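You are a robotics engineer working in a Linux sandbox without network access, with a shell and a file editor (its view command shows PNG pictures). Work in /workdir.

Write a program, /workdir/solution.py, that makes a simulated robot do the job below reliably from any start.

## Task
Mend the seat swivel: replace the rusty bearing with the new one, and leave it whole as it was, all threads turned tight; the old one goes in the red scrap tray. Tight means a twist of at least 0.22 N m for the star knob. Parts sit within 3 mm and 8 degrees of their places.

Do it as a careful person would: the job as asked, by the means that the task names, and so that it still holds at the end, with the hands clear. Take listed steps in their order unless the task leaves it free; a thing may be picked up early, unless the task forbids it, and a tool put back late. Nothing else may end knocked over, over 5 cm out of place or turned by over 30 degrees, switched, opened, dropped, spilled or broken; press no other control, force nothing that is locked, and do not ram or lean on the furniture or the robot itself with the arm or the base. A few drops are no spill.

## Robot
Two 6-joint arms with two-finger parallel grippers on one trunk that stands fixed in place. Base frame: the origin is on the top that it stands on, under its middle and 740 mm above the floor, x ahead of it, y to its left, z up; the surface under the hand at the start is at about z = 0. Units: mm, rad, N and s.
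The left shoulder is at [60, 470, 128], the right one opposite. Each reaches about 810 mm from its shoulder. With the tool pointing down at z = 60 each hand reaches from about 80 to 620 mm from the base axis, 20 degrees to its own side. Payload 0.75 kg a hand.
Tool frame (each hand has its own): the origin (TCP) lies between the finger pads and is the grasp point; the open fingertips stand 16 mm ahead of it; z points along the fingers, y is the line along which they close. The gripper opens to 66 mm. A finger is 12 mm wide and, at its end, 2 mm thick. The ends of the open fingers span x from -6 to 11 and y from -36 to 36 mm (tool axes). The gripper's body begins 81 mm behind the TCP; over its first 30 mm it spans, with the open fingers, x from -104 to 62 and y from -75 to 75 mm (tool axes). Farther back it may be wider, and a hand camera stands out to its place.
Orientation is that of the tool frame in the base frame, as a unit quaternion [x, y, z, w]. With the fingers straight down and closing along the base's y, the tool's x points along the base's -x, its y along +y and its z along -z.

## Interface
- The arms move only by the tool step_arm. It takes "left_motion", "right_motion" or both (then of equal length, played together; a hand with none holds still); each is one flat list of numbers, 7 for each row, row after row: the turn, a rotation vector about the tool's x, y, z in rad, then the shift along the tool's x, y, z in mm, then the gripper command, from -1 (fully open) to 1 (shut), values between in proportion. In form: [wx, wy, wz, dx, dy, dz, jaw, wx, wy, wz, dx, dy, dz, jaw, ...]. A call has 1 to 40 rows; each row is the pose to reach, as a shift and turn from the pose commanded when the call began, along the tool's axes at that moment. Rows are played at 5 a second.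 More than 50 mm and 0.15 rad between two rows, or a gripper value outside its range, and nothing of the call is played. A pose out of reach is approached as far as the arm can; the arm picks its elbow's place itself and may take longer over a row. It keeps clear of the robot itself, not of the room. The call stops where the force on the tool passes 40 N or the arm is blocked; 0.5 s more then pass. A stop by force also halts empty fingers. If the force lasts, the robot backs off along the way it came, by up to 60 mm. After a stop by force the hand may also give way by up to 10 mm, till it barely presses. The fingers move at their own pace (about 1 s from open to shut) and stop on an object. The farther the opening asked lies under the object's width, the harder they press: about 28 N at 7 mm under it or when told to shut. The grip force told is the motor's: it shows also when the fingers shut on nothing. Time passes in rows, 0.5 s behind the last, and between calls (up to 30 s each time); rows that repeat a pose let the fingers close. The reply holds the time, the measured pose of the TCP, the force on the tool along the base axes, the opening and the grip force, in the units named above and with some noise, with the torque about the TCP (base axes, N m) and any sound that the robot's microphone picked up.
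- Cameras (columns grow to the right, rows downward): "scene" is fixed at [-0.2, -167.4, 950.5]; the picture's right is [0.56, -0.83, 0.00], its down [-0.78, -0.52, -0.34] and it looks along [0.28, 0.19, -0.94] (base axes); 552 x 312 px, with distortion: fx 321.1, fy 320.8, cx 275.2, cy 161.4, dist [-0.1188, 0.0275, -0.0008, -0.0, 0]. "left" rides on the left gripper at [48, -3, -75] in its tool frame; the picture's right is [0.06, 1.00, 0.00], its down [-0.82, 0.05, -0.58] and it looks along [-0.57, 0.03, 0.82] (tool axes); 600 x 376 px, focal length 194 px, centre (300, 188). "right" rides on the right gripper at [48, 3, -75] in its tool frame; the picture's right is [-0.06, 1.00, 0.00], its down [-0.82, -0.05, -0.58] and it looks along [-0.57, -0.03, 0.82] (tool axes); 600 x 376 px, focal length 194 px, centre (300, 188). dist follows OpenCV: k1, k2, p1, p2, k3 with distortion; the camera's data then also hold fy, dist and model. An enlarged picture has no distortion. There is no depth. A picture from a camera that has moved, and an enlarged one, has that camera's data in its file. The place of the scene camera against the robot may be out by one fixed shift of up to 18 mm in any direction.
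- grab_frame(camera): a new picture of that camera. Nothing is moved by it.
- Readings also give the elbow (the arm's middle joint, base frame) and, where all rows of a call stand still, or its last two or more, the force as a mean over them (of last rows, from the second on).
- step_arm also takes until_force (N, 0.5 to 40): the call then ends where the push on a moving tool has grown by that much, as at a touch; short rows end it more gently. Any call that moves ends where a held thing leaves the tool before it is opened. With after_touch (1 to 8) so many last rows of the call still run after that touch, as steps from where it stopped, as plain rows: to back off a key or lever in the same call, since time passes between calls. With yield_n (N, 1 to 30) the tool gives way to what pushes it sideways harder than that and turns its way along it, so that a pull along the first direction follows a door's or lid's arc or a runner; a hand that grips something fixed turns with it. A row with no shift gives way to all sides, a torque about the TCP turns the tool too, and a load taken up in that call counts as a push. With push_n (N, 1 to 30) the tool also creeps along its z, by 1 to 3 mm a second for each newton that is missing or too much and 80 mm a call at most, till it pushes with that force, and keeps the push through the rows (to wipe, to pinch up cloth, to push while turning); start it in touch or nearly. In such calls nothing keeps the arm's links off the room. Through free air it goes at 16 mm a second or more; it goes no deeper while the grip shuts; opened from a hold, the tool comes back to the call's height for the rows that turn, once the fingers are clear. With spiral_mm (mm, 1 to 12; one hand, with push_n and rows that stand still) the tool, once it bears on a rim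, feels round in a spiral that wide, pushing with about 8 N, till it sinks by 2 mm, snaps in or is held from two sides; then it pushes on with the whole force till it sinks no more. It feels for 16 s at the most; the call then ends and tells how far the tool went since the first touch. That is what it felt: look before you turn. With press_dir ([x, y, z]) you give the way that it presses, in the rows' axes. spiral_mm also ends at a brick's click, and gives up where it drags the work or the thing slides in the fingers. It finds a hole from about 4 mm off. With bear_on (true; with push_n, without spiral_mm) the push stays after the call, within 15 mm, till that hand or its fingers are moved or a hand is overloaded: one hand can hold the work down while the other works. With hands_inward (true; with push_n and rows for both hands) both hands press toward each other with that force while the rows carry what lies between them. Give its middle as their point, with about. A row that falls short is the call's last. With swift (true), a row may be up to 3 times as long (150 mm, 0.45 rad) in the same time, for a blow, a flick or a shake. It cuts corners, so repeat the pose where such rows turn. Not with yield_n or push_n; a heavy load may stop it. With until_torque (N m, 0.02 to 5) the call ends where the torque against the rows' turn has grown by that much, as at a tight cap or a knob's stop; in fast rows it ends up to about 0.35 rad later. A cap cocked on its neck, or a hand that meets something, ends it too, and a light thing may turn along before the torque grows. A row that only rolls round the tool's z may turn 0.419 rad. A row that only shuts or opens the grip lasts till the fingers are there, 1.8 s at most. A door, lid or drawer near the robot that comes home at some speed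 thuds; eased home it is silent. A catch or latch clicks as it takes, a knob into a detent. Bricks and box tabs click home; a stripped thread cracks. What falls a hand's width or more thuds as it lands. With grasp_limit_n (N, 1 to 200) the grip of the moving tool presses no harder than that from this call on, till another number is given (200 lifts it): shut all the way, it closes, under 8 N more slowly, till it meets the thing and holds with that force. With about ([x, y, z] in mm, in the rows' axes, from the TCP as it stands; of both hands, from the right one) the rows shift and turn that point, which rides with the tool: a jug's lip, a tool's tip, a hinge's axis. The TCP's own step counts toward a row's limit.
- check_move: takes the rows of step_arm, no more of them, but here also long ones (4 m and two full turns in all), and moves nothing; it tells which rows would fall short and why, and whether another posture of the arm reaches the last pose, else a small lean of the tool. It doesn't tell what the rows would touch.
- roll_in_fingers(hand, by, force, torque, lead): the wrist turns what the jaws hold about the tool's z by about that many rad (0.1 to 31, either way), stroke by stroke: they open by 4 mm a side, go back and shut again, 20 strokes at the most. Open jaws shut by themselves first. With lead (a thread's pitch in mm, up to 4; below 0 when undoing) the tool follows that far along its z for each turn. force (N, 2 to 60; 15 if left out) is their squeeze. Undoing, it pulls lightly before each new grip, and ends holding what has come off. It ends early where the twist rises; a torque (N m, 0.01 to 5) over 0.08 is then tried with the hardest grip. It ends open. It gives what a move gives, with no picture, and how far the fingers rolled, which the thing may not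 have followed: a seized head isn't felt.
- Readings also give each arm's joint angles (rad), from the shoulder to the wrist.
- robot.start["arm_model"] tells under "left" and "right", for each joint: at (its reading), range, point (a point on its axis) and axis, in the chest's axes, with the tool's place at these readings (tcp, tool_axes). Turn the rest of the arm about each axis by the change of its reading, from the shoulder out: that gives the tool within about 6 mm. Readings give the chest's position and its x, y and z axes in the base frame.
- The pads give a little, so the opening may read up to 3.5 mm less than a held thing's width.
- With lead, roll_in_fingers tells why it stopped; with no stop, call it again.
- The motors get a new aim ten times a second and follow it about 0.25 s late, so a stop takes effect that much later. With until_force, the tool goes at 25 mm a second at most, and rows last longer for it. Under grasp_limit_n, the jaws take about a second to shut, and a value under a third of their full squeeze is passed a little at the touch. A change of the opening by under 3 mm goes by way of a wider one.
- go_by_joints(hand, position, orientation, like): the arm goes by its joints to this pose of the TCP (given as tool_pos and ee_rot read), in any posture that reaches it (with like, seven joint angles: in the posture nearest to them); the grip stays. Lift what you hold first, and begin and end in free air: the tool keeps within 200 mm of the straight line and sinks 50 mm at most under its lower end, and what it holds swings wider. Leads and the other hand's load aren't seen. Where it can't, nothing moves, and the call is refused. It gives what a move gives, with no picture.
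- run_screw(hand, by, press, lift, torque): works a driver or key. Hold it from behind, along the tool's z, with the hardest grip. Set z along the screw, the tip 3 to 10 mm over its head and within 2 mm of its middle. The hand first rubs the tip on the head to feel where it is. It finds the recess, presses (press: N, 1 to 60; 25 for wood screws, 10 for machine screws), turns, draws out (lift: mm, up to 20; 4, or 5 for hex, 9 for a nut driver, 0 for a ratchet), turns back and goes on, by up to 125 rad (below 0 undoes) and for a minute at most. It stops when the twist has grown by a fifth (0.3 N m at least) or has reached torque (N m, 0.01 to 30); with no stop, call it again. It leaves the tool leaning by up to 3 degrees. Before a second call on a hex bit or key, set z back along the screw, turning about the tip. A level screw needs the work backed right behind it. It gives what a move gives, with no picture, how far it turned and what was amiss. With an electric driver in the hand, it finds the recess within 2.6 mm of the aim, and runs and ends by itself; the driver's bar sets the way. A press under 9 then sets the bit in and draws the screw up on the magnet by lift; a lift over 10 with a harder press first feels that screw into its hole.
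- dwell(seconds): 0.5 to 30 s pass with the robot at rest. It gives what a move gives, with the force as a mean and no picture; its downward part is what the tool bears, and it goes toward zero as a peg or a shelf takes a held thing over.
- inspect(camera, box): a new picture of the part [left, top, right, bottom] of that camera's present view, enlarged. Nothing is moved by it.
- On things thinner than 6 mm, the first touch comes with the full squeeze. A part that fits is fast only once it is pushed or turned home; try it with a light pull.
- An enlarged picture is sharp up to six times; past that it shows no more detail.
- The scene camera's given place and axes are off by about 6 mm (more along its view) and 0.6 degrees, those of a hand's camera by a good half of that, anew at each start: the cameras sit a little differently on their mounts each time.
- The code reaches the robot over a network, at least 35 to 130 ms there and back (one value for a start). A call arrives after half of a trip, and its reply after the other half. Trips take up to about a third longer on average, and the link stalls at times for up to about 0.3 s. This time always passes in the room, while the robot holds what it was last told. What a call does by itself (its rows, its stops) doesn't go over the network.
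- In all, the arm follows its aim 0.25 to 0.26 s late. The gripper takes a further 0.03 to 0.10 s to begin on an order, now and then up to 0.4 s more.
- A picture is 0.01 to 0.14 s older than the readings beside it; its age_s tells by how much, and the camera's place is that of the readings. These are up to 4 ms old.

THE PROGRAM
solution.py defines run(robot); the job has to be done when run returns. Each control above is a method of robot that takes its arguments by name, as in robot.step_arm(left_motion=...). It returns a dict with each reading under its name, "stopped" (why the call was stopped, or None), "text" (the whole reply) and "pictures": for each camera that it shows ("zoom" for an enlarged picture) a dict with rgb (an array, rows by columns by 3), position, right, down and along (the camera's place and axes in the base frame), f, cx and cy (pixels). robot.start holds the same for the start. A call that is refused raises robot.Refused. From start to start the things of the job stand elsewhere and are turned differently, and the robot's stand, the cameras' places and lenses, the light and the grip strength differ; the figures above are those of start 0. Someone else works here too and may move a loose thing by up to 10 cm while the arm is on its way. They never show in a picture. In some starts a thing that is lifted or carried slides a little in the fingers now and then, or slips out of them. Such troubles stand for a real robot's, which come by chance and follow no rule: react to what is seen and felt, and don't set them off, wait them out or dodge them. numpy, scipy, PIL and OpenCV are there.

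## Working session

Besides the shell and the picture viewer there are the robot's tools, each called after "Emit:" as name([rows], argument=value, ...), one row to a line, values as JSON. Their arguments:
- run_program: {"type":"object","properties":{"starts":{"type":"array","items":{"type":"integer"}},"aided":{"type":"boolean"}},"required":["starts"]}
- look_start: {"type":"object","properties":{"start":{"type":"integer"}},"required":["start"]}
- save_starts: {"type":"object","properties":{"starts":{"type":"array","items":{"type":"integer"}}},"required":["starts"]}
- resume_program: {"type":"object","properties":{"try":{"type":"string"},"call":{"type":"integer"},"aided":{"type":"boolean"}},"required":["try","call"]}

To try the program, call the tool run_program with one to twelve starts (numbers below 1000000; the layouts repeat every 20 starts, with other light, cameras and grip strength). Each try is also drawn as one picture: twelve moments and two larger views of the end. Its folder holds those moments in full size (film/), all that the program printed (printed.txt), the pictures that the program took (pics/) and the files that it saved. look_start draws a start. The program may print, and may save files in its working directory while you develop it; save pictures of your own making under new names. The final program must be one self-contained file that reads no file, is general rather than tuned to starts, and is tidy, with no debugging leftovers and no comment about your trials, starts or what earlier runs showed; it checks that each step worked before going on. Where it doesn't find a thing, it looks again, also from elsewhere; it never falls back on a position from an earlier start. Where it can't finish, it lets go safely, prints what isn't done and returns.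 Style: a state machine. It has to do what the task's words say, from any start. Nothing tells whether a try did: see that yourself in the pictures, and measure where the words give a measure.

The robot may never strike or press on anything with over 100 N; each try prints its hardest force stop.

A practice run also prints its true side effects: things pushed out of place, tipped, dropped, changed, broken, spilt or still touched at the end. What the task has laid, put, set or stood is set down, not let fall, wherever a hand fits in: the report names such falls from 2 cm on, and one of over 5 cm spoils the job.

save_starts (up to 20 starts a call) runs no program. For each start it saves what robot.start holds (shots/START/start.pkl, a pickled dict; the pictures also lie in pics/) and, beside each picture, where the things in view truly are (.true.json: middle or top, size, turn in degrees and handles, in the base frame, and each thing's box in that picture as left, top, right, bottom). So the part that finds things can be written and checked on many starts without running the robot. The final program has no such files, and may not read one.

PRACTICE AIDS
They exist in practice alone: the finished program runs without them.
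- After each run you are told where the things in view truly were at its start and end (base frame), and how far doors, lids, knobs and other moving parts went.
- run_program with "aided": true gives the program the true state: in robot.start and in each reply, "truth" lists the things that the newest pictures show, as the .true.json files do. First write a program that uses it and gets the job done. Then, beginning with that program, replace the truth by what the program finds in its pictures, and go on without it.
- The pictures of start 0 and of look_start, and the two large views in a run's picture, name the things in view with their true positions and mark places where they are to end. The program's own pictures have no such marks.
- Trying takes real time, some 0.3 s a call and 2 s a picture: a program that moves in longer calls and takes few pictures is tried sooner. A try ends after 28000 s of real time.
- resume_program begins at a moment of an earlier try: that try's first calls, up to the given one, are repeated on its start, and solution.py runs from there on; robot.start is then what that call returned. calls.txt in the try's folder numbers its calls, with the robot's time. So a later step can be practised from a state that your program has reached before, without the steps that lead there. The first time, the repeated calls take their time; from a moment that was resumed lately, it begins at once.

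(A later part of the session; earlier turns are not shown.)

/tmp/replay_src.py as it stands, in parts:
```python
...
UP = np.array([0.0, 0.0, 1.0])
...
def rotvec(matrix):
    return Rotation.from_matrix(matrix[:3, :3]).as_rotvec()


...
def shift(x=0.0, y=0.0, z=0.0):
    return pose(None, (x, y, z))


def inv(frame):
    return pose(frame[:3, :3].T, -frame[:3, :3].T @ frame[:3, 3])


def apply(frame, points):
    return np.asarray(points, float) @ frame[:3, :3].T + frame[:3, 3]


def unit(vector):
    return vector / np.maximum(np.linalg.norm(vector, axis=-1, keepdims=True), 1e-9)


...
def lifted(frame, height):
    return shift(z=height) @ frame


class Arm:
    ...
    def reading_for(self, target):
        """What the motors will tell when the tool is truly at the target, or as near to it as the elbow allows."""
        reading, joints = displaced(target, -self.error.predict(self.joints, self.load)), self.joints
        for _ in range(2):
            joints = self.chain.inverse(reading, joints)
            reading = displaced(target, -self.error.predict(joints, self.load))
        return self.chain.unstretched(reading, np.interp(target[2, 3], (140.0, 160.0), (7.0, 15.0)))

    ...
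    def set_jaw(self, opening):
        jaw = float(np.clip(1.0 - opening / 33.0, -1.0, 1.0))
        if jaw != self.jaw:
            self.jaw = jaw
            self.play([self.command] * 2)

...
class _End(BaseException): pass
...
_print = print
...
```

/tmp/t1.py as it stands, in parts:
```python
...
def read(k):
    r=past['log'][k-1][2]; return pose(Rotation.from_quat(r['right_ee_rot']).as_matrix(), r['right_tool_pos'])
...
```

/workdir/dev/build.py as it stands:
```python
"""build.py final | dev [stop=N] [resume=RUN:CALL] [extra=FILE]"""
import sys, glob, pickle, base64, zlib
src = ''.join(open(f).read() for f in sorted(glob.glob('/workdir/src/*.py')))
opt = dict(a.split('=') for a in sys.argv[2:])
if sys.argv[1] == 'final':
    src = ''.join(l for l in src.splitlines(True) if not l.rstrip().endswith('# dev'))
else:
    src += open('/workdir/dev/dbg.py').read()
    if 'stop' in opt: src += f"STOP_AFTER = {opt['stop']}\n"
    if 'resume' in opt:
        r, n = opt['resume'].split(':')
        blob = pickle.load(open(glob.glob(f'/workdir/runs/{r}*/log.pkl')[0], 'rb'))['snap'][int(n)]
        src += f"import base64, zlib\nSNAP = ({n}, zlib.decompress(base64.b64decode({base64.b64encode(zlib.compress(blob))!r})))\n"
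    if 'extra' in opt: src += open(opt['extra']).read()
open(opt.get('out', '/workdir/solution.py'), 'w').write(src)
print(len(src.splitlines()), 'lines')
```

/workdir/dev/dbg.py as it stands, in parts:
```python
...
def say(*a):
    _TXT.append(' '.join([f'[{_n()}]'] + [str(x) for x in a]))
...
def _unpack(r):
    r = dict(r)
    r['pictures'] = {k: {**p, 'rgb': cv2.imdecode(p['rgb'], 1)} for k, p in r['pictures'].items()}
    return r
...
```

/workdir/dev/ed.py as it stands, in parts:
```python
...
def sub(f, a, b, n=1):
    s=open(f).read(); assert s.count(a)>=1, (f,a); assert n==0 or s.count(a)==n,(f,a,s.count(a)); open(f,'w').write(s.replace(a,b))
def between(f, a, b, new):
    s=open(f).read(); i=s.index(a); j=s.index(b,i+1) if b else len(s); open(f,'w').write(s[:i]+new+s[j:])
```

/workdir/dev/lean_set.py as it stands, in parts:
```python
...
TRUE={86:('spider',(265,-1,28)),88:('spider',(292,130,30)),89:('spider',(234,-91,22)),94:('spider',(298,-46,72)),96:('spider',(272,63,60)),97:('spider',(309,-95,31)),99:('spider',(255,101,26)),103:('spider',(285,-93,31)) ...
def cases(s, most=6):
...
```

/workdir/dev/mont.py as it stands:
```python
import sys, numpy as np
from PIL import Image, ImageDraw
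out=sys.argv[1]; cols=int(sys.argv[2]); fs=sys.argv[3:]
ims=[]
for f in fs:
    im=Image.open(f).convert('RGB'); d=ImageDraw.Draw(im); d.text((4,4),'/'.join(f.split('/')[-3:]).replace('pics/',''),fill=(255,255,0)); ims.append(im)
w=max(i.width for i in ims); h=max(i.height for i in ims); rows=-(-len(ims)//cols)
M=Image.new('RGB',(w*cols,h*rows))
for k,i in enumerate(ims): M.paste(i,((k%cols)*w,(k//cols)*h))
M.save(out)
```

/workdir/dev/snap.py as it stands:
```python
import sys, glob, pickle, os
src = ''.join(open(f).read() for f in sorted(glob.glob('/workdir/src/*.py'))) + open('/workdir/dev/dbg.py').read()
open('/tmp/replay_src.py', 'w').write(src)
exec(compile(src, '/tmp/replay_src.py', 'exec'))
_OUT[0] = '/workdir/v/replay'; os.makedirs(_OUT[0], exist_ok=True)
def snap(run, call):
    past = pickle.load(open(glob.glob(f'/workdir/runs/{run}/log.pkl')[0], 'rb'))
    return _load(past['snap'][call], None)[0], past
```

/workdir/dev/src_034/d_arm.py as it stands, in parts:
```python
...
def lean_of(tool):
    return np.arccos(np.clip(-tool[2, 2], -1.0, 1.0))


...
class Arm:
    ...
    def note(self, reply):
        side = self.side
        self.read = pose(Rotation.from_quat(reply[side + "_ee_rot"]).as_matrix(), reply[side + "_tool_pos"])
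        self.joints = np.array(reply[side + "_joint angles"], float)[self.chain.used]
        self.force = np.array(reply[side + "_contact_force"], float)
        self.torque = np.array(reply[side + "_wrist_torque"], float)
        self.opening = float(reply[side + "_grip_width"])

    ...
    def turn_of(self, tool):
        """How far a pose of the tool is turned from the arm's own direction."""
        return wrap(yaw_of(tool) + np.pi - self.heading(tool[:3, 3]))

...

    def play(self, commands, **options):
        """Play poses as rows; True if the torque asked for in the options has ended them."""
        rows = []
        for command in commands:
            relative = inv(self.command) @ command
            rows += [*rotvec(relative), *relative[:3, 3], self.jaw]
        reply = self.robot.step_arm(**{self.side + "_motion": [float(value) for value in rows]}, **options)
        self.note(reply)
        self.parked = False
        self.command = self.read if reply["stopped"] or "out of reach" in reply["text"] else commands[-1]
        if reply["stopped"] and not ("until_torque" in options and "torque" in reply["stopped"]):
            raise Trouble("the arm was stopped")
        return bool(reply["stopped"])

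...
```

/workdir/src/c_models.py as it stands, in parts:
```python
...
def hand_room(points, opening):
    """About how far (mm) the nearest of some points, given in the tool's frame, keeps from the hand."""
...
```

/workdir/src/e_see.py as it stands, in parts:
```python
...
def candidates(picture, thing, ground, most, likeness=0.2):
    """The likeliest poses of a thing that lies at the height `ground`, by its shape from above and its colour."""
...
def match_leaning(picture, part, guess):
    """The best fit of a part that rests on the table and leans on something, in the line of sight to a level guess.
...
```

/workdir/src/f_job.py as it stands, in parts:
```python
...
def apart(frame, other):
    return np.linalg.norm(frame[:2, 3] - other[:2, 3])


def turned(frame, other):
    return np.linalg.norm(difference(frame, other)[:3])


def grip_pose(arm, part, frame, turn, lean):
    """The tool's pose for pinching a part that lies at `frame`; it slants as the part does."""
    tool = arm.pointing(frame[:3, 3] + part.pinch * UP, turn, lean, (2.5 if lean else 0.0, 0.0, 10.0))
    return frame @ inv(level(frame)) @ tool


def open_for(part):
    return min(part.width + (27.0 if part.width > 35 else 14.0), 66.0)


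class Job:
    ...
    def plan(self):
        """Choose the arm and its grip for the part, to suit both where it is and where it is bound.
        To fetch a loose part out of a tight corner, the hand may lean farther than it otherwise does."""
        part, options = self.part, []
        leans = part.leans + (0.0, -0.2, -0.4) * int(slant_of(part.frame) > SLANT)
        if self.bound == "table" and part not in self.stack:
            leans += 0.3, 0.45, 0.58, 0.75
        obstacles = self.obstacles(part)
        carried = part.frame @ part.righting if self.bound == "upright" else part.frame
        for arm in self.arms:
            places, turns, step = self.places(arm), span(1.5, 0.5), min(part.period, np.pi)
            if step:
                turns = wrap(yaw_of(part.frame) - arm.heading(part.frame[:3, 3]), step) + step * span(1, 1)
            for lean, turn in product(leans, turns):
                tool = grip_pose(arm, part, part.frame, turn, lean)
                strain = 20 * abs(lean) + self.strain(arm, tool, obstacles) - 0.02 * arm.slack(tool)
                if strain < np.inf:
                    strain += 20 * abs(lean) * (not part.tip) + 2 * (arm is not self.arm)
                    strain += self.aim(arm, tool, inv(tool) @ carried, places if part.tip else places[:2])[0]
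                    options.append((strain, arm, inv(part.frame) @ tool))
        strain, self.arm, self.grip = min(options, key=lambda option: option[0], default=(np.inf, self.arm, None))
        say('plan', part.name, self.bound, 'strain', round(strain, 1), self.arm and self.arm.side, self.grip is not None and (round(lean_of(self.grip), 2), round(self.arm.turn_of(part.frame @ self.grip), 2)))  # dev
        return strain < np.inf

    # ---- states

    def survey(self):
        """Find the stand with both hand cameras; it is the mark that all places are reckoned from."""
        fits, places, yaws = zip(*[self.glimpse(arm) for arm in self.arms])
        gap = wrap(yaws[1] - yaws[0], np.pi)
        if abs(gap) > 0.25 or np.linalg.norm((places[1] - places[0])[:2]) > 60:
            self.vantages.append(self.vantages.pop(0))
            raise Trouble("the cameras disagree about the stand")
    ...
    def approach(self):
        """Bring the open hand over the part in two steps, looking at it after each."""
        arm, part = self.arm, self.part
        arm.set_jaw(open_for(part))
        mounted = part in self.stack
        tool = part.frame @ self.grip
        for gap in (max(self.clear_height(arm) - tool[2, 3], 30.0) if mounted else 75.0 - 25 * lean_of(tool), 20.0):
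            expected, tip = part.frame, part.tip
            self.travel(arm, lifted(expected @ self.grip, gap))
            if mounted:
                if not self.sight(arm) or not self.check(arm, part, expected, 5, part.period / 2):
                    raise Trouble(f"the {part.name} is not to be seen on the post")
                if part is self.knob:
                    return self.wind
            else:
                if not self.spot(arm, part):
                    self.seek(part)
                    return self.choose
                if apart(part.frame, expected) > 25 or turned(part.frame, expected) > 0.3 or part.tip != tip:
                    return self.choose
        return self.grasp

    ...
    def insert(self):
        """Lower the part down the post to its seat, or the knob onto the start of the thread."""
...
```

Emit:
resume_program(try="034_start111", call=350)

```text
start 111: the program ran to its end; ended at 646 s after 225 calls; force stops 0; side effects: none; picture: runs/035_start111/film.png
truly, at the start (base frame, mm): new bearing middle [246.0, 164.0, 8.0], turned -126.0 degrees; seat spider middle [349.0, -11.0, 86.0], turned -90.0 degrees; brass collar middle [349.0, -11.0, 105.0], turned -90.0 degrees; star knob middle [349.0, -12.0, 121.0], turned -90.0 degrees; rusty bearing middle [349.0, -11.0, 64.0], turned -90.0 degrees; scrap top [382.0, -239.0, 4.0], turned -74.0 degrees; swivel stand middle [349.0, -11.0, 60.0], turned -90.0 degrees; red scrap tray middle [382.0, -239.0, 15.0], turned -74.0 degrees; leaflet middle [622.0, -9.0, 133.0], turned -91.0 degrees
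truly, at the end (base frame, mm): new bearing middle [349.0, -12.0, 64.0], turned -126.0 degrees; seat spider middle [348.0, -11.0, 86.0], turned -90.0 degrees; brass collar middle [32.0, -71.0, 5.0], turned -66.0 degrees; star knob middle [158.0, 8.0, 12.0], turned -106.0 degrees; rusty bearing middle [386.0, -244.0, 12.0], turned -114.0 degrees; scrap top [382.0, -239.0, 4.0], turned -74.0 degrees; yellow duster middle [278.0, 478.0, 25.0], its own corners [[383.0, 517.0, 5.0], [331.0, 433.0, 29.0], [223.0, 416.0, 39.0], [223.0, 545.0, 61.0]], 21% lying open; cloth tub middle [389.0, 474.0, 40.0], turned -90.0 degrees; swivel stand middle [349.0, -11.0, 60.0], turned -90.0 degrees; green cloth middle [478.0, 483.0, 34.0], its own corners [[509.0, 479.0, 5.0], [455.0, 398.0, 7.0], [545.0, 405.0, 53.0], [495.0, 580.0, 62.0]], 26% lying open; red scrap tray middle [382.0, -239.0, 15.0], turned -74.0 degrees
[391] Setback: the hand does not get to its place
[414] Setback: the hand does not get to its place
[437] Setback: the hand does not get to its place
[460] Setback: the hand does not get to its place
[483] Setback: the hand does not get to its place
[506] Setback: the hand does not get to its place
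[529] Setback: the hand does not get to its place
[552] Setback: the hand does not get to its place
[575] Setback: the hand does not get to its place
[575] real 111 cpu 6 sim 645.6 pics 34
```

```bash
cd /workdir; awk -F'[][]' '$2<=416' runs/035_start111/say.txt | awk '!/see brass collar.* [0-9][0-9]\//' | cut -c1-330 | head -50; R=runs/035_start111; python dev/mont.py v/m.png 2 $(ls $R/f03[5-9]*collar.jpg | head -4)
```

```text
[350] STATE recover brass collar table right t 0
[352] STATE take_stock brass collar table right t 457.3
[353]   see brass collar 0/0=0.00 z -6.9 tint [0. 0.] off [-21.83 -11.82  -6.89] [0. 0. 0.]
[353]   see brass collar tip1.6 0/0=0.00 z -1.1 tint [0. 0.] off [-11.97  13.64  -1.15] [ -0.     0.   -97.55]
[358]   see stand 261/274=0.95
[358] sight right innov [ 0.21 -0.14 -0.01] [-0.64 -0.3  -0.29] left [-0.34 -0.28 -0.16] J6 0.1
[362]   see brass collar 113/134=0.84 z 2.0 tint [0.02 0.37] off [0.93 1.06 2.03] [-0.14  0.28  0.  ]
[362] spotted brass collar tip 0.0 [ 53.22 -87.6    2.03] slant 0.0 scrapped True
[362] STATE choose brass collar table right t 461.8
[362] plan brass collar post strain 15.1 right (np.float64(0.36), np.float64(0.5))
[362] STATE approach brass collar post right t 461.8
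[365]   see brass collar 212/214=0.99 z 2.1 tint [0.29 1.08] off [-6.39  6.49  0.04] [-0.34  0.4  -0.  ]
[365] spotted brass collar tip 0.0 [ 46.64 -81.29   2.08] slant 0.0 scrapped True
[366]   >> step_arm {} None | right hand out of reach, approached as far as the arm can: row 5 (row 5: the arm would meet the robot's body; short by 7.0 mm and 0.0 rad)
[367]   see brass collar 233/235=0.99 z 1.6 tint [0.28 1.18] off [ 0.12  1.4  -0.47] [-0.27  0.38  0.  ]
[367] spotted brass collar tip 0.0 [ 46.73 -79.89   1.61] slant 0.0 scrapped True
[367] STATE grasp brass collar post right t 469.1
[368]   >> step_arm {} None | right hand out of reach, approached as far as the arm can: row 1 (row 1: the arm would meet the robot's body; short by 7.0 mm and 0.0 rad)
[369]   >> step_arm {} None | right hand out of reach, approached as far as the arm can: row 1 (row 1: the arm would meet the robot's body; short by 9.0 mm and 0.0 rad)
[370]   >> step_arm {} None | right hand out of reach, approached as far as the arm can: row 1 (row 1: the arm would meet the robot's body; short by 17.0 mm and 0.017 rad)
[371]   >> step_arm {} None | right hand out of reach, approached as far as the arm can: row 1 (row 1: the arm would meet the robot's body; short by 6.0 mm and 0.0 rad)
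[372]   >> step_arm {} None | right hand out of reach, approached as far as the arm can: row 1 (row 1: the arm would meet the robot's body; short by 8.0 mm and 0.0 rad)
[373]   >> step_arm {} None | right hand out of reach, approached as far as the arm can: row 1 (row 1: the arm would meet the robot's body; short by 12.0 mm and 0.017 rad)
[374]   >> step_arm {} None | right hand out of reach, approached as far as the arm can: row 1 (row 1: the arm would meet the robot's body; short by 6.0 mm and 0.0 rad)
[375]   >> step_arm {} None | right hand out of reach, approached as far as the arm can: row 1 (row 1: the arm would meet the robot's body; short by 8.0 mm and 0.0 rad)
[376]   >> step_arm {} None | right hand out of reach, approached as far as the arm can: row 1 (row 1: the arm would meet the robot's body; short by 12.0 mm and 0.017 rad)
[377]   >> step_arm {} None | right hand out of reach, approached as far as the arm can: row 1 (row 1: the arm would meet the robot's body; short by 5.0 mm and 0.0 rad)
[378]   >> step_arm {} None | right hand out of reach, approached as far as the arm can: row 1 (row 1: the arm would meet the robot's body; short by 8.0 mm and 0.0 rad)
[379]   >> step_arm {} None | right hand out of reach, approached as far as the arm can: row 1 (row 1: the arm would meet the robot's body; short by 12.0 mm and 0.017 rad)
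[380]   >> step_arm {} None | right hand out of reach, approached as far as the arm can: row 1 (row 1: the arm would meet the robot's body; short by 6.0 mm and 0.0 rad)
[381]   >> step_arm {} None | right hand out of reach, approached as far as the arm can: row 1 (row 1: the arm would meet the robot's body; short by 8.0 mm and 0.0 rad)
[382]   >> step_arm {} None | right hand out of reach, approached as far as the arm can: row 1 (row 1: the arm would meet the robot's body; short by 11.0 mm and 0.017 rad)
[383]   >> step_arm {} None | right hand out of reach, approached as far as the arm can: row 1 (row 1: the arm would meet the robot's body; short by 6.0 mm and 0.0 rad)
[384]   >> step_arm {} None | right hand out of reach, approached as far as the arm can: row 1 (row 1: the arm would meet the robot's body; short by 8.0 mm and 0.0 rad)
[385]   >> step_arm {} None | right hand out of reach, approached as far as the arm can: row 1 (row 1: the arm would meet the robot's body; short by 10.0 mm and 0.017 rad)
[386]   >> step_arm {} None | right hand out of reach, approached as far as the arm can: row 1 (row 1: the arm would meet the robot's body; short by 5.0 mm and 0.0 rad)
[387]   >> step_arm {} None | right hand out of reach, approached as far as the arm can: row 1 (row 1: the arm would meet the robot's body; short by 7.0 mm and 0.0 rad)
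[388]   >> step_arm {} None | right hand out of reach, approached as far as the arm can: row 1 (row 1: the arm would meet the robot's body; short by 11.0 mm and 0.017 rad)
[389]   >> step_arm {} None | right hand out of reach, approached as far as the arm can: row 1 (row 1: the arm would meet the robot's body; short by 5.0 mm and 0.0 rad)
[390]   >> step_arm {} None | right hand out of reach, approached as far as the arm can: row 1 (row 1: the arm would meet the robot's body; short by 8.0 mm and 0.0 rad)
[391]   >> step_arm {} None | right hand out of reach, approached as far as the arm can: row 1 (row 1: the arm would meet the robot's body; short by 10.0 mm and 0.017 rad)
[391] settle 8 [ 0.13  0.06 -0.21] [ 3.73 -2.89 24.68] push 0.8
[391] PRINT Setback: the hand does not get to its place
[391] STATE recover brass collar post right t 487.8
[393] STATE take_stock brass collar post right t 491.6
[394]   see brass collar 222/222=1.00 z 2.4 tint [0.26 1.09] off [ 0.12 -3.36  2.38] [-0.3   0.08  0.  ]
[394] spotted brass collar tip 0.0 [ 46.95 -83.25   2.38] slant 0.0 scrapped True
[394] STATE choose brass collar post right t 491.6
[394] plan brass collar post strain 34.9 right (np.float64(0.36), np.float64(0.5))
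[394] STATE approach brass collar post right t 491.6
```

View /workdir/v/m.png

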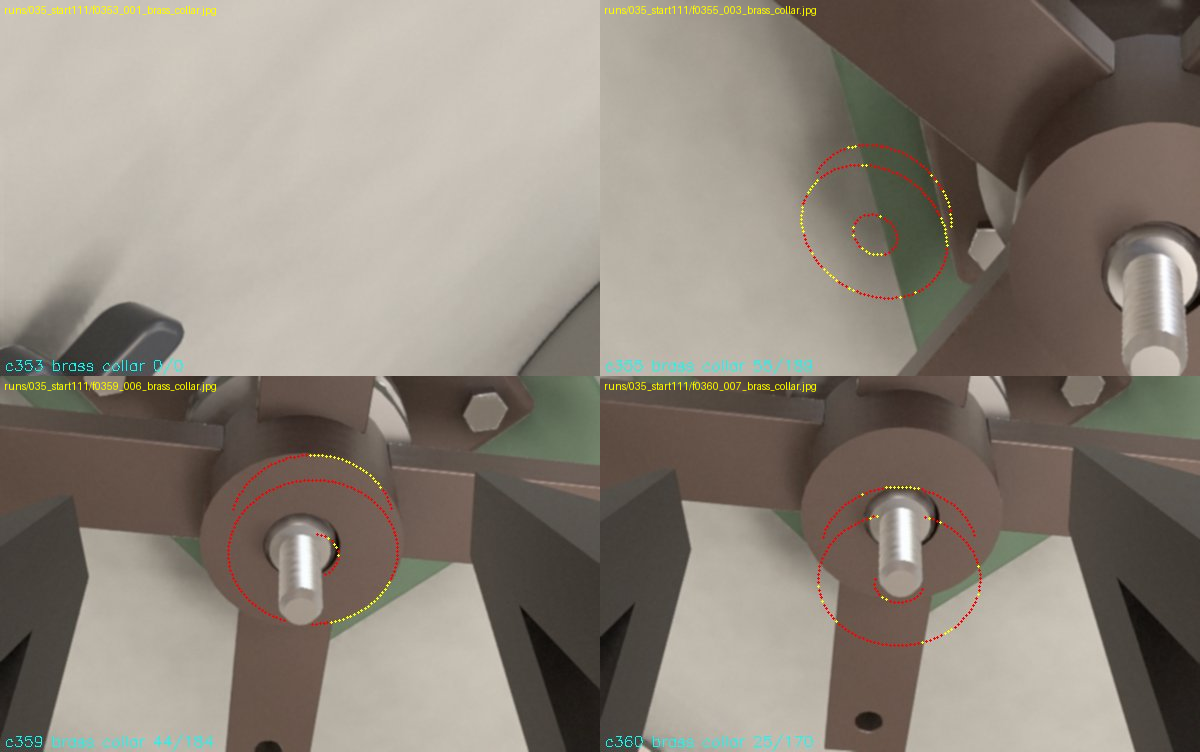

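```bash
cd /workdir; cat > dev/x_probe.py <<'E'
def HOOK(job, name):
    arm, part = job.arms[1], job.collar
    job.part = part
    part.frame = shift(46.7, -80.0, 1.6)
    obstacles = job.obstacles(part)
    arm.set_jaw(open_for(part))
    first = True
    for lean in (0.25, 0.36, 0.45, 0.58, 0.75, 0.9):
        row = []
        for turn in (-1.5, -1.0, -0.5, 0.0, 0.5, 1.0, 1.5):
            tool = grip_pose(arm, part, part.frame, turn, lean)
            rows = []
            for target in (lifted(tool, 150), tool):
                rel = inv(arm.command) @ arm.reading_for(target)
                rows += [*rotvec(rel), *rel[:3, 3], arm.jaw]
            r = arm.robot.robot.check_move(right_motion=[float(v) for v in rows])
            if first or (lean, turn) == (0.58, 0.5): _print({k: v for k, v in r.items() if k != 'pictures'}); first = False
            import re
            m = re.findall(r'short by ([\d.]+) mm', r['text'])
            row.append(f"{hand_room(apply(inv(tool), obstacles), open_for(part)):3.0f}/{'B' if 'body' in r['text'] else '-'}{m[-1] if m else 'ok':>5}")
        _print(lean, ' | '.join(row))
    raise _End()
E
python dev/build.py dev stop=8 resume=034_start111:350 extra=dev/x_probe.py
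```

```text
1945 lines
```

Emit:
resume_program(try="034_start111", call=350)

```text
start 111: the program ran to its end; ended at 458 s after 43 calls; force stops 0; side effects: none; picture: runs/036_start111/film.png
truly, at the start (base frame, mm): new bearing middle [246.0, 164.0, 8.0], turned -126.0 degrees; seat spider middle [349.0, -11.0, 86.0], turned -90.0 degrees; brass collar middle [349.0, -11.0, 105.0], turned -90.0 degrees; star knob middle [349.0, -12.0, 121.0], turned -90.0 degrees; rusty bearing middle [349.0, -11.0, 64.0], turned -90.0 degrees; scrap top [382.0, -239.0, 4.0], turned -74.0 degrees; swivel stand middle [349.0, -11.0, 60.0], turned -90.0 degrees; red scrap tray middle [382.0, -239.0, 15.0], turned -74.0 degrees; leaflet middle [622.0, -9.0, 133.0], turned -91.0 degrees
truly, at the end (base frame, mm): new bearing middle [349.0, -12.0, 64.0], turned -126.0 degrees; seat spider middle [348.0, -11.0, 86.0], turned -90.0 degrees; brass collar middle [32.0, -71.0, 5.0], turned -66.0 degrees; star knob middle [158.0, 8.0, 12.0], turned -106.0 degrees; rusty bearing middle [386.0, -244.0, 12.0], turned -114.0 degrees; swivel stand middle [349.0, -11.0, 60.0], turned -90.0 degrees; red scrap tray middle [382.0, -239.0, 15.0], turned -74.0 degrees; yellow duster middle [278.0, 478.0, 25.0], its own corners [[383.0, 517.0, 5.0], [331.0, 433.0, 29.0], [223.0, 416.0, 39.0], [223.0, 545.0, 61.0]], 21% lying open; leaflet middle [622.0, -9.0, 133.0], turned -91.0 degrees; cloth tub middle [389.0, 474.0, 40.0], turned -90.0 degrees; green cloth middle [478.0, 483.0, 34.0], its own corners [[509.0, 479.0, 5.0], [455.0, 398.0, 7.0], [545.0, 405.0, 53.0], [495.0, 580.0, 62.0]], 26% lying open
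{'stopped': None, 'text': "right hand would fall short: row 2 (row 2: the arm would meet the robot's body; short by 109.0 mm and 0.052 rad; no clear posture reaches the last pose from here)", 'right hand would fall short': "row 2 (row 2: the arm would meet the robot's body; short by 109.0 mm and 0.052 rad; no clear posture reaches the last pose from here)"}
0.25 -25/B109.0 | -23/B147.0 | -18/B 47.0 | -18/B 49.0 |  -7/B120.0 | -18/B124.0 | -18/B 29.0
0.36 -26/B144.0 | -22/B150.0 | -17/B 48.0 |  -7/B 44.0 |   4/B 49.0 |  -7/-   ok | -16/B 24.0
0.45 -26/B 10.0 | -22/B  4.0 | -11/B 49.0 |   1/-   ok |  11/-   ok |   1/-   ok | -11/B 21.0
{'stopped': None, 'text': 'every row is in reach', 'every row is in reach': ''}
0.58 -26/B 28.0 | -19/B 11.0 |  -1/B 49.0 |  16/-   ok |  22/-   ok |  15/-   ok |  -1/B 13.0
0.75 -30/B 50.0 | -14/B 17.0 |  11/B 48.0 |  30/- 44.0 |  41/-   ok |  29/-   ok |   0/-   ok
0.9 -32/B 67.0 | -11/B 82.0 |  14/B 48.0 |  30/- 10.0 |  40/-   ok |  30/-   ok | -10/-   ok
[351] real 7 cpu 1 sim 455.7 pics 0
```

```bash
cd /workdir; python - <<'E'
import sys; sys.path.insert(0,'dev')
from ed import *
between(D, "    def play(self, commands", "        self.note(reply)\n        self.parked = False", '''    def motion(self, commands):
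        """Poses as the rows of a call."""
        rows = []
        for command in commands:
            relative = inv(self.command) @ command
            rows += [*rotvec(relative), *relative[:3, 3], self.jaw]
        return {self.side + "_motion": [float(value) for value in rows]}

    def clears_trunk(self, target):
        """Whether the hand can come down on the target and keep a little way off the robot's own body."""
        out = target[:3, 3] * [1, 1, 0]
        if np.linalg.norm(out) > 160:
            return True
        commands = [self.reading_for(shift(*(height * UP - 6 * unit(out))) @ target) for height in (150, 0)]
        return "robot's body" not in self.robot.check_move(**self.motion(commands))["text"]

    def play(self, commands, **options):
        """Play poses as rows; True if the torque asked for in the options has ended them."""
        reply = self.robot.step_arm(**self.motion(commands), **options)
''')
between(F, "        strain, self.arm, self.grip = min(options", "    # ---- states", '''        for strain, arm, grip in sorted(options, key=lambda option: option[0]):
            if strain < np.inf and arm.clears_trunk(part.frame @ grip):
                self.arm, self.grip = arm, grip
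                say('plan', part.name, self.bound, 'strain', round(strain, 1), arm.side, round(lean_of(grip), 2), round(arm.turn_of(part.frame @ grip), 2))  # dev
                return True
        say('plan', part.name, self.bound, 'none')  # dev
        return False

''')
sub(F, """                if apart(part.frame, expected) > 25 or turned(part.frame, expected) > 0.3 or part.tip != tip:
""", """                changed = apart(part.frame, expected) > 25 or turned(part.frame, expected) > 0.3 or part.tip != tip
                if changed or not arm.clears_trunk(part.frame @ self.grip):
""")
sub('dev/dbg.py', "r['pictures'] = {k: {**p, 'rgb': cv2.imdecode", "r['pictures'] = {k: {**p, 'rgb': cv2.imdecode")
E
sed -n '/def motion/,/def glide/p' src/d_arm.py; python dev/build.py dev stop=8 resume=034_start111:350
```

```text
    def motion(self, commands):
        """Poses as the rows of a call."""
        rows = []
        for command in commands:
            relative = inv(self.command) @ command
            rows += [*rotvec(relative), *relative[:3, 3], self.jaw]
        return {self.side + "_motion": [float(value) for value in rows]}

    def clears_trunk(self, target):
        """Whether the hand can come down on the target and keep a little way off the robot's own body."""
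        out = target[:3, 3] * [1, 1, 0]
        if np.linalg.norm(out) > 160:
            return True
        commands = [self.reading_for(shift(*(height * UP - 6 * unit(out))) @ target) for height in (150, 0)]
        return "robot's body" not in self.robot.check_move(**self.motion(commands))["text"]

    def play(self, commands, **options):
        """Play poses as rows; True if the torque asked for in the options has ended them."""
        reply = self.robot.step_arm(**self.motion(commands), **options)
        self.note(reply)
        self.parked = False
        self.command = self.read if reply["stopped"] or "out of reach" in reply["text"] else commands[-1]
        if reply["stopped"] and not ("until_torque" in options and "torque" in reply["stopped"]):
            raise Trouble("the arm was stopped")
        return bool(reply["stopped"])

    def glide(self, command, pace=30.0):
1940 lines
```

Emit:
resume_program(try="034_start111", call=350)

```text
start 111: the program ran to its end; ended at 749 s after 213 calls; force stops 0; side effects: none; picture: runs/037_start111/film.png
truly, at the start (base frame, mm): new bearing middle [246.0, 164.0, 8.0], turned -126.0 degrees; seat spider middle [349.0, -11.0, 86.0], turned -90.0 degrees; brass collar middle [349.0, -11.0, 105.0], turned -90.0 degrees; star knob middle [349.0, -12.0, 121.0], turned -90.0 degrees; rusty bearing middle [349.0, -11.0, 64.0], turned -90.0 degrees; scrap top [382.0, -239.0, 4.0], turned -74.0 degrees; swivel stand middle [349.0, -11.0, 60.0], turned -90.0 degrees; red scrap tray middle [382.0, -239.0, 15.0], turned -74.0 degrees; leaflet middle [622.0, -9.0, 133.0], turned -91.0 degrees
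truly, at the end (base frame, mm): new bearing middle [349.0, -12.0, 64.0], turned -126.0 degrees; seat spider middle [348.0, -11.0, 86.0], turned -90.0 degrees; brass collar middle [349.0, -10.0, 105.0], turned -103.0 degrees; star knob middle [350.0, -10.0, 121.0], turned 21.0 degrees; rusty bearing middle [386.0, -244.0, 12.0], turned -114.0 degrees; scrap top [382.0, -239.0, 4.0], turned -74.0 degrees; yellow duster middle [278.0, 478.0, 25.0], its own corners [[383.0, 517.0, 5.0], [331.0, 433.0, 29.0], [223.0, 416.0, 39.0], [223.0, 545.0, 61.0]], 21% lying open; red scrap tray middle [382.0, -239.0, 15.0], turned -74.0 degrees; cloth tub middle [389.0, 474.0, 40.0], turned -90.0 degrees; green cloth middle [478.0, 483.0, 34.0], its own corners [[509.0, 479.0, 5.0], [455.0, 398.0, 7.0], [545.0, 405.0, 53.0], [495.0, 580.0, 62.0]], 26% lying open; swivel stand middle [349.0, -11.0, 60.0], turned -90.0 degrees; orange t-shirt middle [406.0, -629.0, 44.0], its own corners (two of the hem, then the upper outer ends) [[414.0, -723.0, 3.0], [388.0, -619.0, 2.0], [533.0, -710.0, 12.0], [347.0, -697.0, 1.0]], the middle of its top edge [438.0, -519.0, 4.0], 12% lying open
[563] left to do: []
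[563] real 240 cpu 14 sim 749.3 pics 49
```

```bash
cd /workdir; awk -F'[][]' '$2<=440' runs/037_start111/say.txt | grep -v "see \|sight" | cut -c1-220 | head -50
```

```text
[350] STATE recover brass collar table right t 0
[352] STATE take_stock brass collar table right t 457.2
[362] spotted brass collar tip 0.0 [ 53.2  -87.61   2.01] slant 0.0 scrapped True
[362] STATE choose brass collar table right t 461.8
[363]   >> check_move {} None | right hand would fall short: row 2 (row 2: the arm would meet the robot's body; short by 23.0 mm and 0.017 rad; no clear posture reaches the last pose from here; it does with the tool turn
[364]   >> check_move {} None | right hand would fall short: row 2 (row 2: the arm would meet the robot's body; short by 108.0 mm and 0.052 rad; no clear posture reaches the last pose from here; it does with the tool tur
[365]   >> check_move {} None | every row is in reach
[365] plan brass collar post strain 48.9 right 0.36 1.0
[365] STATE approach brass collar post right t 461.8
[368] spotted brass collar tip 0.0 [ 47.52 -81.42   2.02] slant 0.0 scrapped True
[369]   >> check_move {} None | right hand would fall short: row 2 (row 2: the arm would meet the robot's body; short by 57.0 mm and 0.035 rad; no clear posture reaches the last pose from here; it does with the tool turn
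[369] STATE choose brass collar post right t 468.5
[370]   >> check_move {} None | right hand would fall short: row 2 (row 2: the arm would meet the robot's body; short by 62.0 mm and 0.035 rad; no clear posture reaches the last pose from here; it does with the tool turn
[370] plan brass collar post none
[371]   >> check_move {} None | every row is in reach
[371] plan brass collar table strain 16.8 right 0.58 0.0
[371] STATE approach brass collar table right t 468.5
[374] spotted brass collar tip 0.0 [ 47.85 -80.49   2.73] slant 0.0 scrapped True
[375]   >> check_move {} None | every row is in reach
[377] spotted brass collar tip 0.0 [ 48.99 -78.76   1.83] slant 0.0 scrapped True
[378]   >> check_move {} None | every row is in reach
[378] STATE grasp brass collar table right t 474.6
[380] settle 1 [ 0.01  0.03 -0.44] [ 0.28 -0.07  0.98] push 4.3
[381] shut brass collar 27.0 [1.22 1.56 0.54]
[381] STATE lift brass collar table right t 479.1
[384] STATE carry brass collar table right t 481.9
[384] aim brass collar table 0.1 [ 185. -120.    0.]
[388] STATE lay brass collar table right t 486.7
[390]   lower 20.1 [3.06 0.14] push 4.2 0.3 [-0.5  1.4  3.2]
[391]   lower 11.6 [0.12 0.85] push 1.3 -1.7 [-1.   1.7  0. ]
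[392]   lower 7.8 [0.06 0.14] push -1.7 0.1 [-0.1 -2.3  1. ]
[393]   lower 6.1 [0.11 1.28] push 3.1 1.0 [-0.2  1.2  2.2]
[394]   lower 3.5 [-0.02  0.41] push -0.1 -0.2 [-0.7  0.   0.6]
[395]   lower 3.1 [0.37 2.17] push 3.5 5.4 [-2.4 -0.9  6.3]
[396]   lower 3.0 [0.43 2.13] push 1.8 10.7 [-3.4 -5.7 11.8]
[397]   eased 6.7 [1.2 1.8 3.7] 21.6
[401] spotted brass collar tip 0.0 [ 181.12 -120.34    3.22] slant 0.0 scrapped True
[401] STATE choose brass collar table right t 502.1
[401] plan brass collar post strain 4.6 right 0.25 0.0
[401] STATE approach brass collar post right t 502.1
[403] spotted brass collar tip 0.0 [ 179.27 -122.24    2.58] slant 0.0 scrapped True
[405] spotted brass collar tip 0.0 [ 180.19 -121.03    2.19] slant 0.0 scrapped True
[405] STATE grasp brass collar post right t 505.7
[407] settle 1 [-0.1   0.16  0.02] [-0.33  0.19  0.02] push 2.5
[408] shut brass collar 27.0 [ 0.72 -0.53 -0.34]
[408] STATE lift brass collar post right t 510.4
[411] STATE carry brass collar post right t 512.9
[411] held brass collar slide 0.6 z -0.2 tilt 0.004
[411] aim brass collar post 0.0 [365.02 -15.51 101.  ]
[415] STATE line_up brass collar post right t 519.5
```

```bash
cd /workdir; python dev/build.py dev stop=8 resume=034_start123:279; sed -n 30,60p dev/lean_set.py
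```

```text
1940 lines
```

Emit:
resume_program(try="034_start123", call=279)

```text
start 123: the program ran to its end; ended at 871 s after 299 calls; force stops 0; side effects: none; picture: runs/038_start123/film.png
truly, at the start (base frame, mm): new bearing middle [429.0, 223.0, 8.0], turned -4.0 degrees; seat spider middle [349.0, -11.0, 86.0], turned -90.0 degrees; brass collar middle [349.0, -11.0, 105.0], turned -90.0 degrees; star knob middle [349.0, -12.0, 121.0], turned -90.0 degrees; rusty bearing middle [349.0, -11.0, 64.0], turned -90.0 degrees; scrap top [316.0, -256.0, 4.0], turned -65.0 degrees; swivel stand middle [349.0, -11.0, 60.0], turned -90.0 degrees; red scrap tray middle [316.0, -256.0, 15.0], turned -65.0 degrees; leaflet middle [631.0, 23.0, 133.0], turned -88.0 degrees
truly, at the end (base frame, mm): new bearing middle [349.0, -11.0, 64.0], turned -35.0 degrees; seat spider middle [350.0, -11.0, 86.0], turned -90.0 degrees; brass collar middle [349.0, -10.0, 105.0], turned -98.0 degrees; star knob middle [350.0, -10.0, 121.0], turned 23.0 degrees; rusty bearing middle [320.0, -250.0, 12.0], turned -107.0 degrees; scrap top [316.0, -256.0, 4.0], turned -65.0 degrees; red scrap tray middle [316.0, -256.0, 15.0], turned -65.0 degrees; yellow duster middle [278.0, 478.0, 25.0], its own corners [[383.0, 517.0, 5.0], [330.0, 433.0, 29.0], [223.0, 416.0, 39.0], [223.0, 545.0, 61.0]], 21% lying open; cloth tub middle [389.0, 474.0, 40.0], turned -90.0 degrees; green cloth middle [478.0, 483.0, 34.0], its own corners [[509.0, 480.0, 5.0], [454.0, 398.0, 7.0], [545.0, 405.0, 53.0], [494.0, 580.0, 62.0]], 26% lying open; orange t-shirt middle [407.0, -629.0, 44.0], its own corners (two of the hem, then the upper outer ends) [[414.0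, -723.0, 3.0], [388.0, -618.0, 2.0], [533.0, -709.0, 12.0], [347.0, -697.0, 1.0]], the middle of its top edge [438.0, -519.0, 4.0], 12% lying open; swivel stand middle [349.0, -11.0, 60.0], turned -90.0 degrees; yoke jig middle [657.0, -411.0, 59.0], turned -90.0 degrees
[578] left to do: []
[578] real 349 cpu 37 sim 870.8 pics 76
```

```bash
cd /workdir; awk -F'[][]' '$2<=340' runs/038_start123/say.txt | grep -v "see \|sight\|lower" | cut -c1-160 | head -20; cat > /tmp/q.py <<'E'
exec(open('/workdir/dev/lean_set.py').read())
show = say = lambda *a, **k: None
for s in TRUE:
    job, part, true, pics = cases(s, 3)
    row = []
    for k, pic in pics:
        best = None
        for guess in candidates(pic, part, 20.0, 2, 0.1):
            fit = match_leaning(pic, part, guess)
            if fit is not None:
                row.append(f"{np.linalg.norm((apply(fit.frame, [0,0,part.height/2]) - true)[:2]):.0f}mm/{fit.share:.2f}/f{fit.frame[:3, 2] @ unit((pic.camera - fit.frame)[:3, 3]):.2f}")
        row.append('|')
    _print(s, part.name, ' '.join(row))
E
time python /tmp/q.py
```

```text
[279] STATE approach new bearing post left t 0
[282] spotted new bearing tip 0.0 [427.68 214.47   5.72] slant 0.0 scrapped True
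[304] spotted new bearing tip 1.57 [ 183.21 -164.06    0.55] slant 0.0 scrapped True
[304] STATE choose new bearing post left t 421.1
[304] plan new bearing upright strain 28.9 right 0.0 -0.65
[304] STATE approach new bearing upright right t 421.1
[313] spotted new bearing tip 0.0 [481.56 254.13  -1.59] slant 0.0 scrapped True
[313] STATE choose new bearing upright right t 450.7
[313] plan new bearing post strain 8.4 left 0.25 0.0
[313] STATE approach new bearing post left t 450.7
[318] spotted new bearing tip 0.0 [490.6  247.76   4.52] slant 0.0 scrapped True
[320] spotted new bearing tip 0.0 [492.18 247.71   3.7 ] slant 0.0 scrapped True
[320] STATE grasp new bearing post left t 461.7
[323] settle 2 [-0.22  0.11 -0.24] [-0.6   0.23 -1.3 ] push 5.6
[324] shut new bearing 51.0 [-0.92 -0.51 -1.75]
[324] STATE lift new bearing post left t 469.0
[327] STATE carry new bearing post left t 471.9
[327] held new bearing slide 1.7 z 1.7 tilt 0.02
[327] aim new bearing post 0.3 [344.02  -8.72  56.  ]
[331] STATE line_up new bearing post left t 479.5
86 spider 0mm/0.95/f0.91 | 2mm/0.95/f0.88 | 2mm/0.92/f0.77 |
88 spider 3mm/0.97/f0.98 | 3mm/0.97/f0.97 | 3mm/0.97/f0.96 |
89 spider 5mm/0.98/f0.96 | 5mm/0.94/f0.89 | 6mm/0.94/f0.84 |
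94 spider 3mm/0.93/f0.82 | | |
96 spider 3mm/0.96/f0.89 | 5mm/0.95/f0.80 | |
97 spider 0mm/0.98/f1.00 | 2mm/0.96/f0.97 | 1mm/0.97/f0.92 |
99 spider 3mm/0.92/f0.95 | 2mm/0.91/f0.91 | 3mm/0.98/f0.82 |
103 spider 1mm/0.96/f0.96 | 1mm/0.93/f0.96 | |
90 rusty bearing 2mm/0.99/f0.86 | 4mm/0.96/f0.91 | |
real	2m58.650s
user	2m48.483s
sys	0m0.866s
```

```bash
cd /workdir; R=runs/038_start123; awk -F'[][]' '$2>=290 && $2<=313' $R/say.txt | grep "tip1.6" | cut -c1-140 | awk '{print}' | grep "=0\.[6-9]"; grep "spotted spider" runs/034_start123/say.txt | head -2; python dev/mont.py v/m.png 2 $(ls $R/f029[0-9]*tip1.6.jpg $R/f030[0-9]*tip1.6.jpg | while read f; do n=$(basename $f | cut -c3-5); grep -q "^\[$n\].*tip1.6.*=0\.[6-9]" $R/say.txt && echo $f; done | head -4)
```

```text
[294]   see new bearing tip1.6 88/145=0.61 z 3.7 tint [0.04 0.04] off [-0.3  12.82  3.74] [ -0.18  -0.4  -88.11]
[297]   see new bearing tip1.6 7/11=0.64 z -0.2 tint [0.05 0.07] off [17.4  -8.78 -0.17] [ 0.63  0.28 88.11]
[301]   see new bearing tip1.6 96/134=0.72 z 0.5 tint [0.18 0.05] off [-4.29  0.94  0.55] [ 0.4  -3.84 30.52]
[303]   see new bearing tip1.6 44/71=0.62 z -0.7 tint [0.02 0.04] off [11.22 -5.05 -0.68] [  0.2   -0.65 -16.98]
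[220] spotted spider tip 0.0 [155.06 -99.96   2.3 ] slant 0.0 scrapped False
[392] spotted spider tip 0.0 [ 155.06 -100.58    1.98] slant 0.0 scrapped True
```

View /workdir/v/m.png

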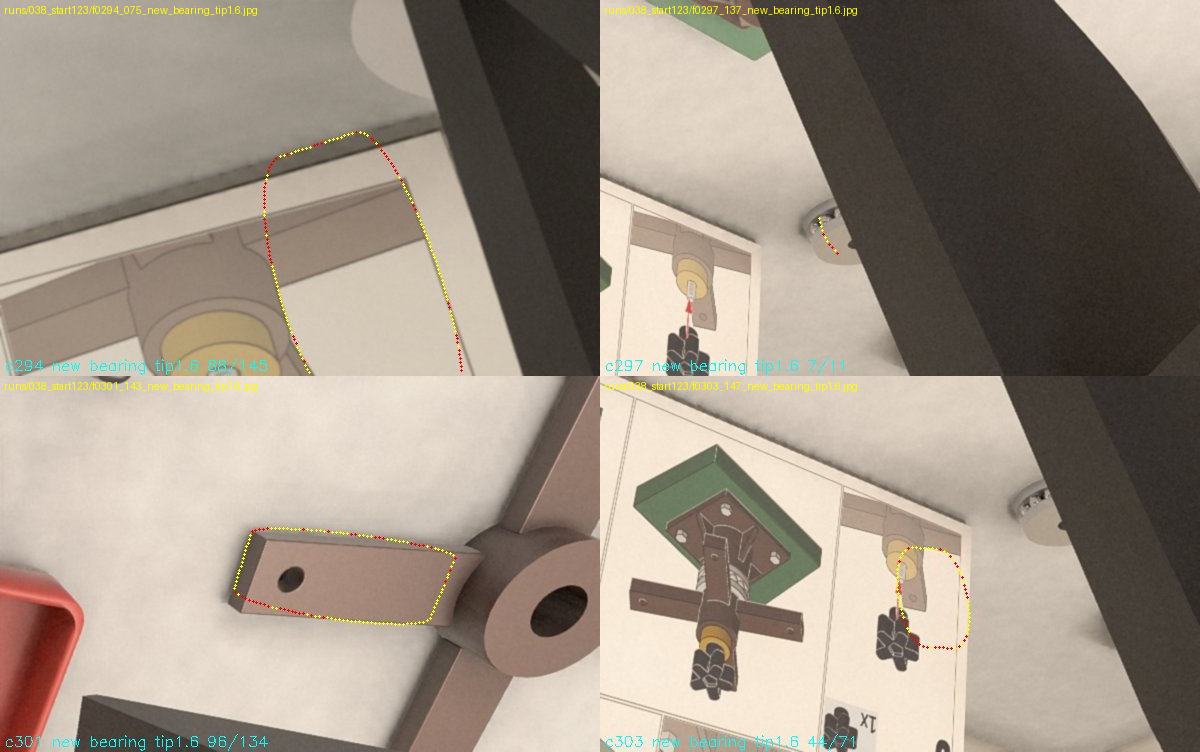

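```bash
cd /workdir; ls; wc -l src/*; cat dev/build.py
```

```text
dev
pics
runs
shots
solution.py
src
start0
v
   99 src/a_geom.py
  233 src/b_fit.py
  214 src/c_models.py
  365 src/d_arm.py
  139 src/e_see.py
  775 src/f_job.py
 1825 total
"""build.py final | dev [stop=N] [resume=RUN:CALL] [extra=FILE]"""
import sys, glob, pickle, base64, zlib
src = ''.join(open(f).read() for f in sorted(glob.glob('/workdir/src/*.py')))
opt = dict(a.split('=') for a in sys.argv[2:])
if sys.argv[1] == 'final':
    src = ''.join(l for l in src.splitlines(True) if not l.rstrip().endswith('# dev'))
else:
    src += open('/workdir/dev/dbg.py').read()
    if 'stop' in opt: src += f"STOP_AFTER = {opt['stop']}\n"
    if 'resume' in opt:
        r, n = opt['resume'].split(':')
        blob = pickle.load(open(glob.glob(f'/workdir/runs/{r}*/log.pkl')[0], 'rb'))['snap'][int(n)]
        src += f"import base64, zlib\nSNAP = ({n}, zlib.decompress(base64.b64decode({base64.b64encode(zlib.compress(blob))!r})))\n"
    if 'extra' in opt: src += open(opt['extra']).read()
open(opt.get('out', '/workdir/solution.py'), 'w').write(src)
print(len(src.splitlines()), 'lines')
```

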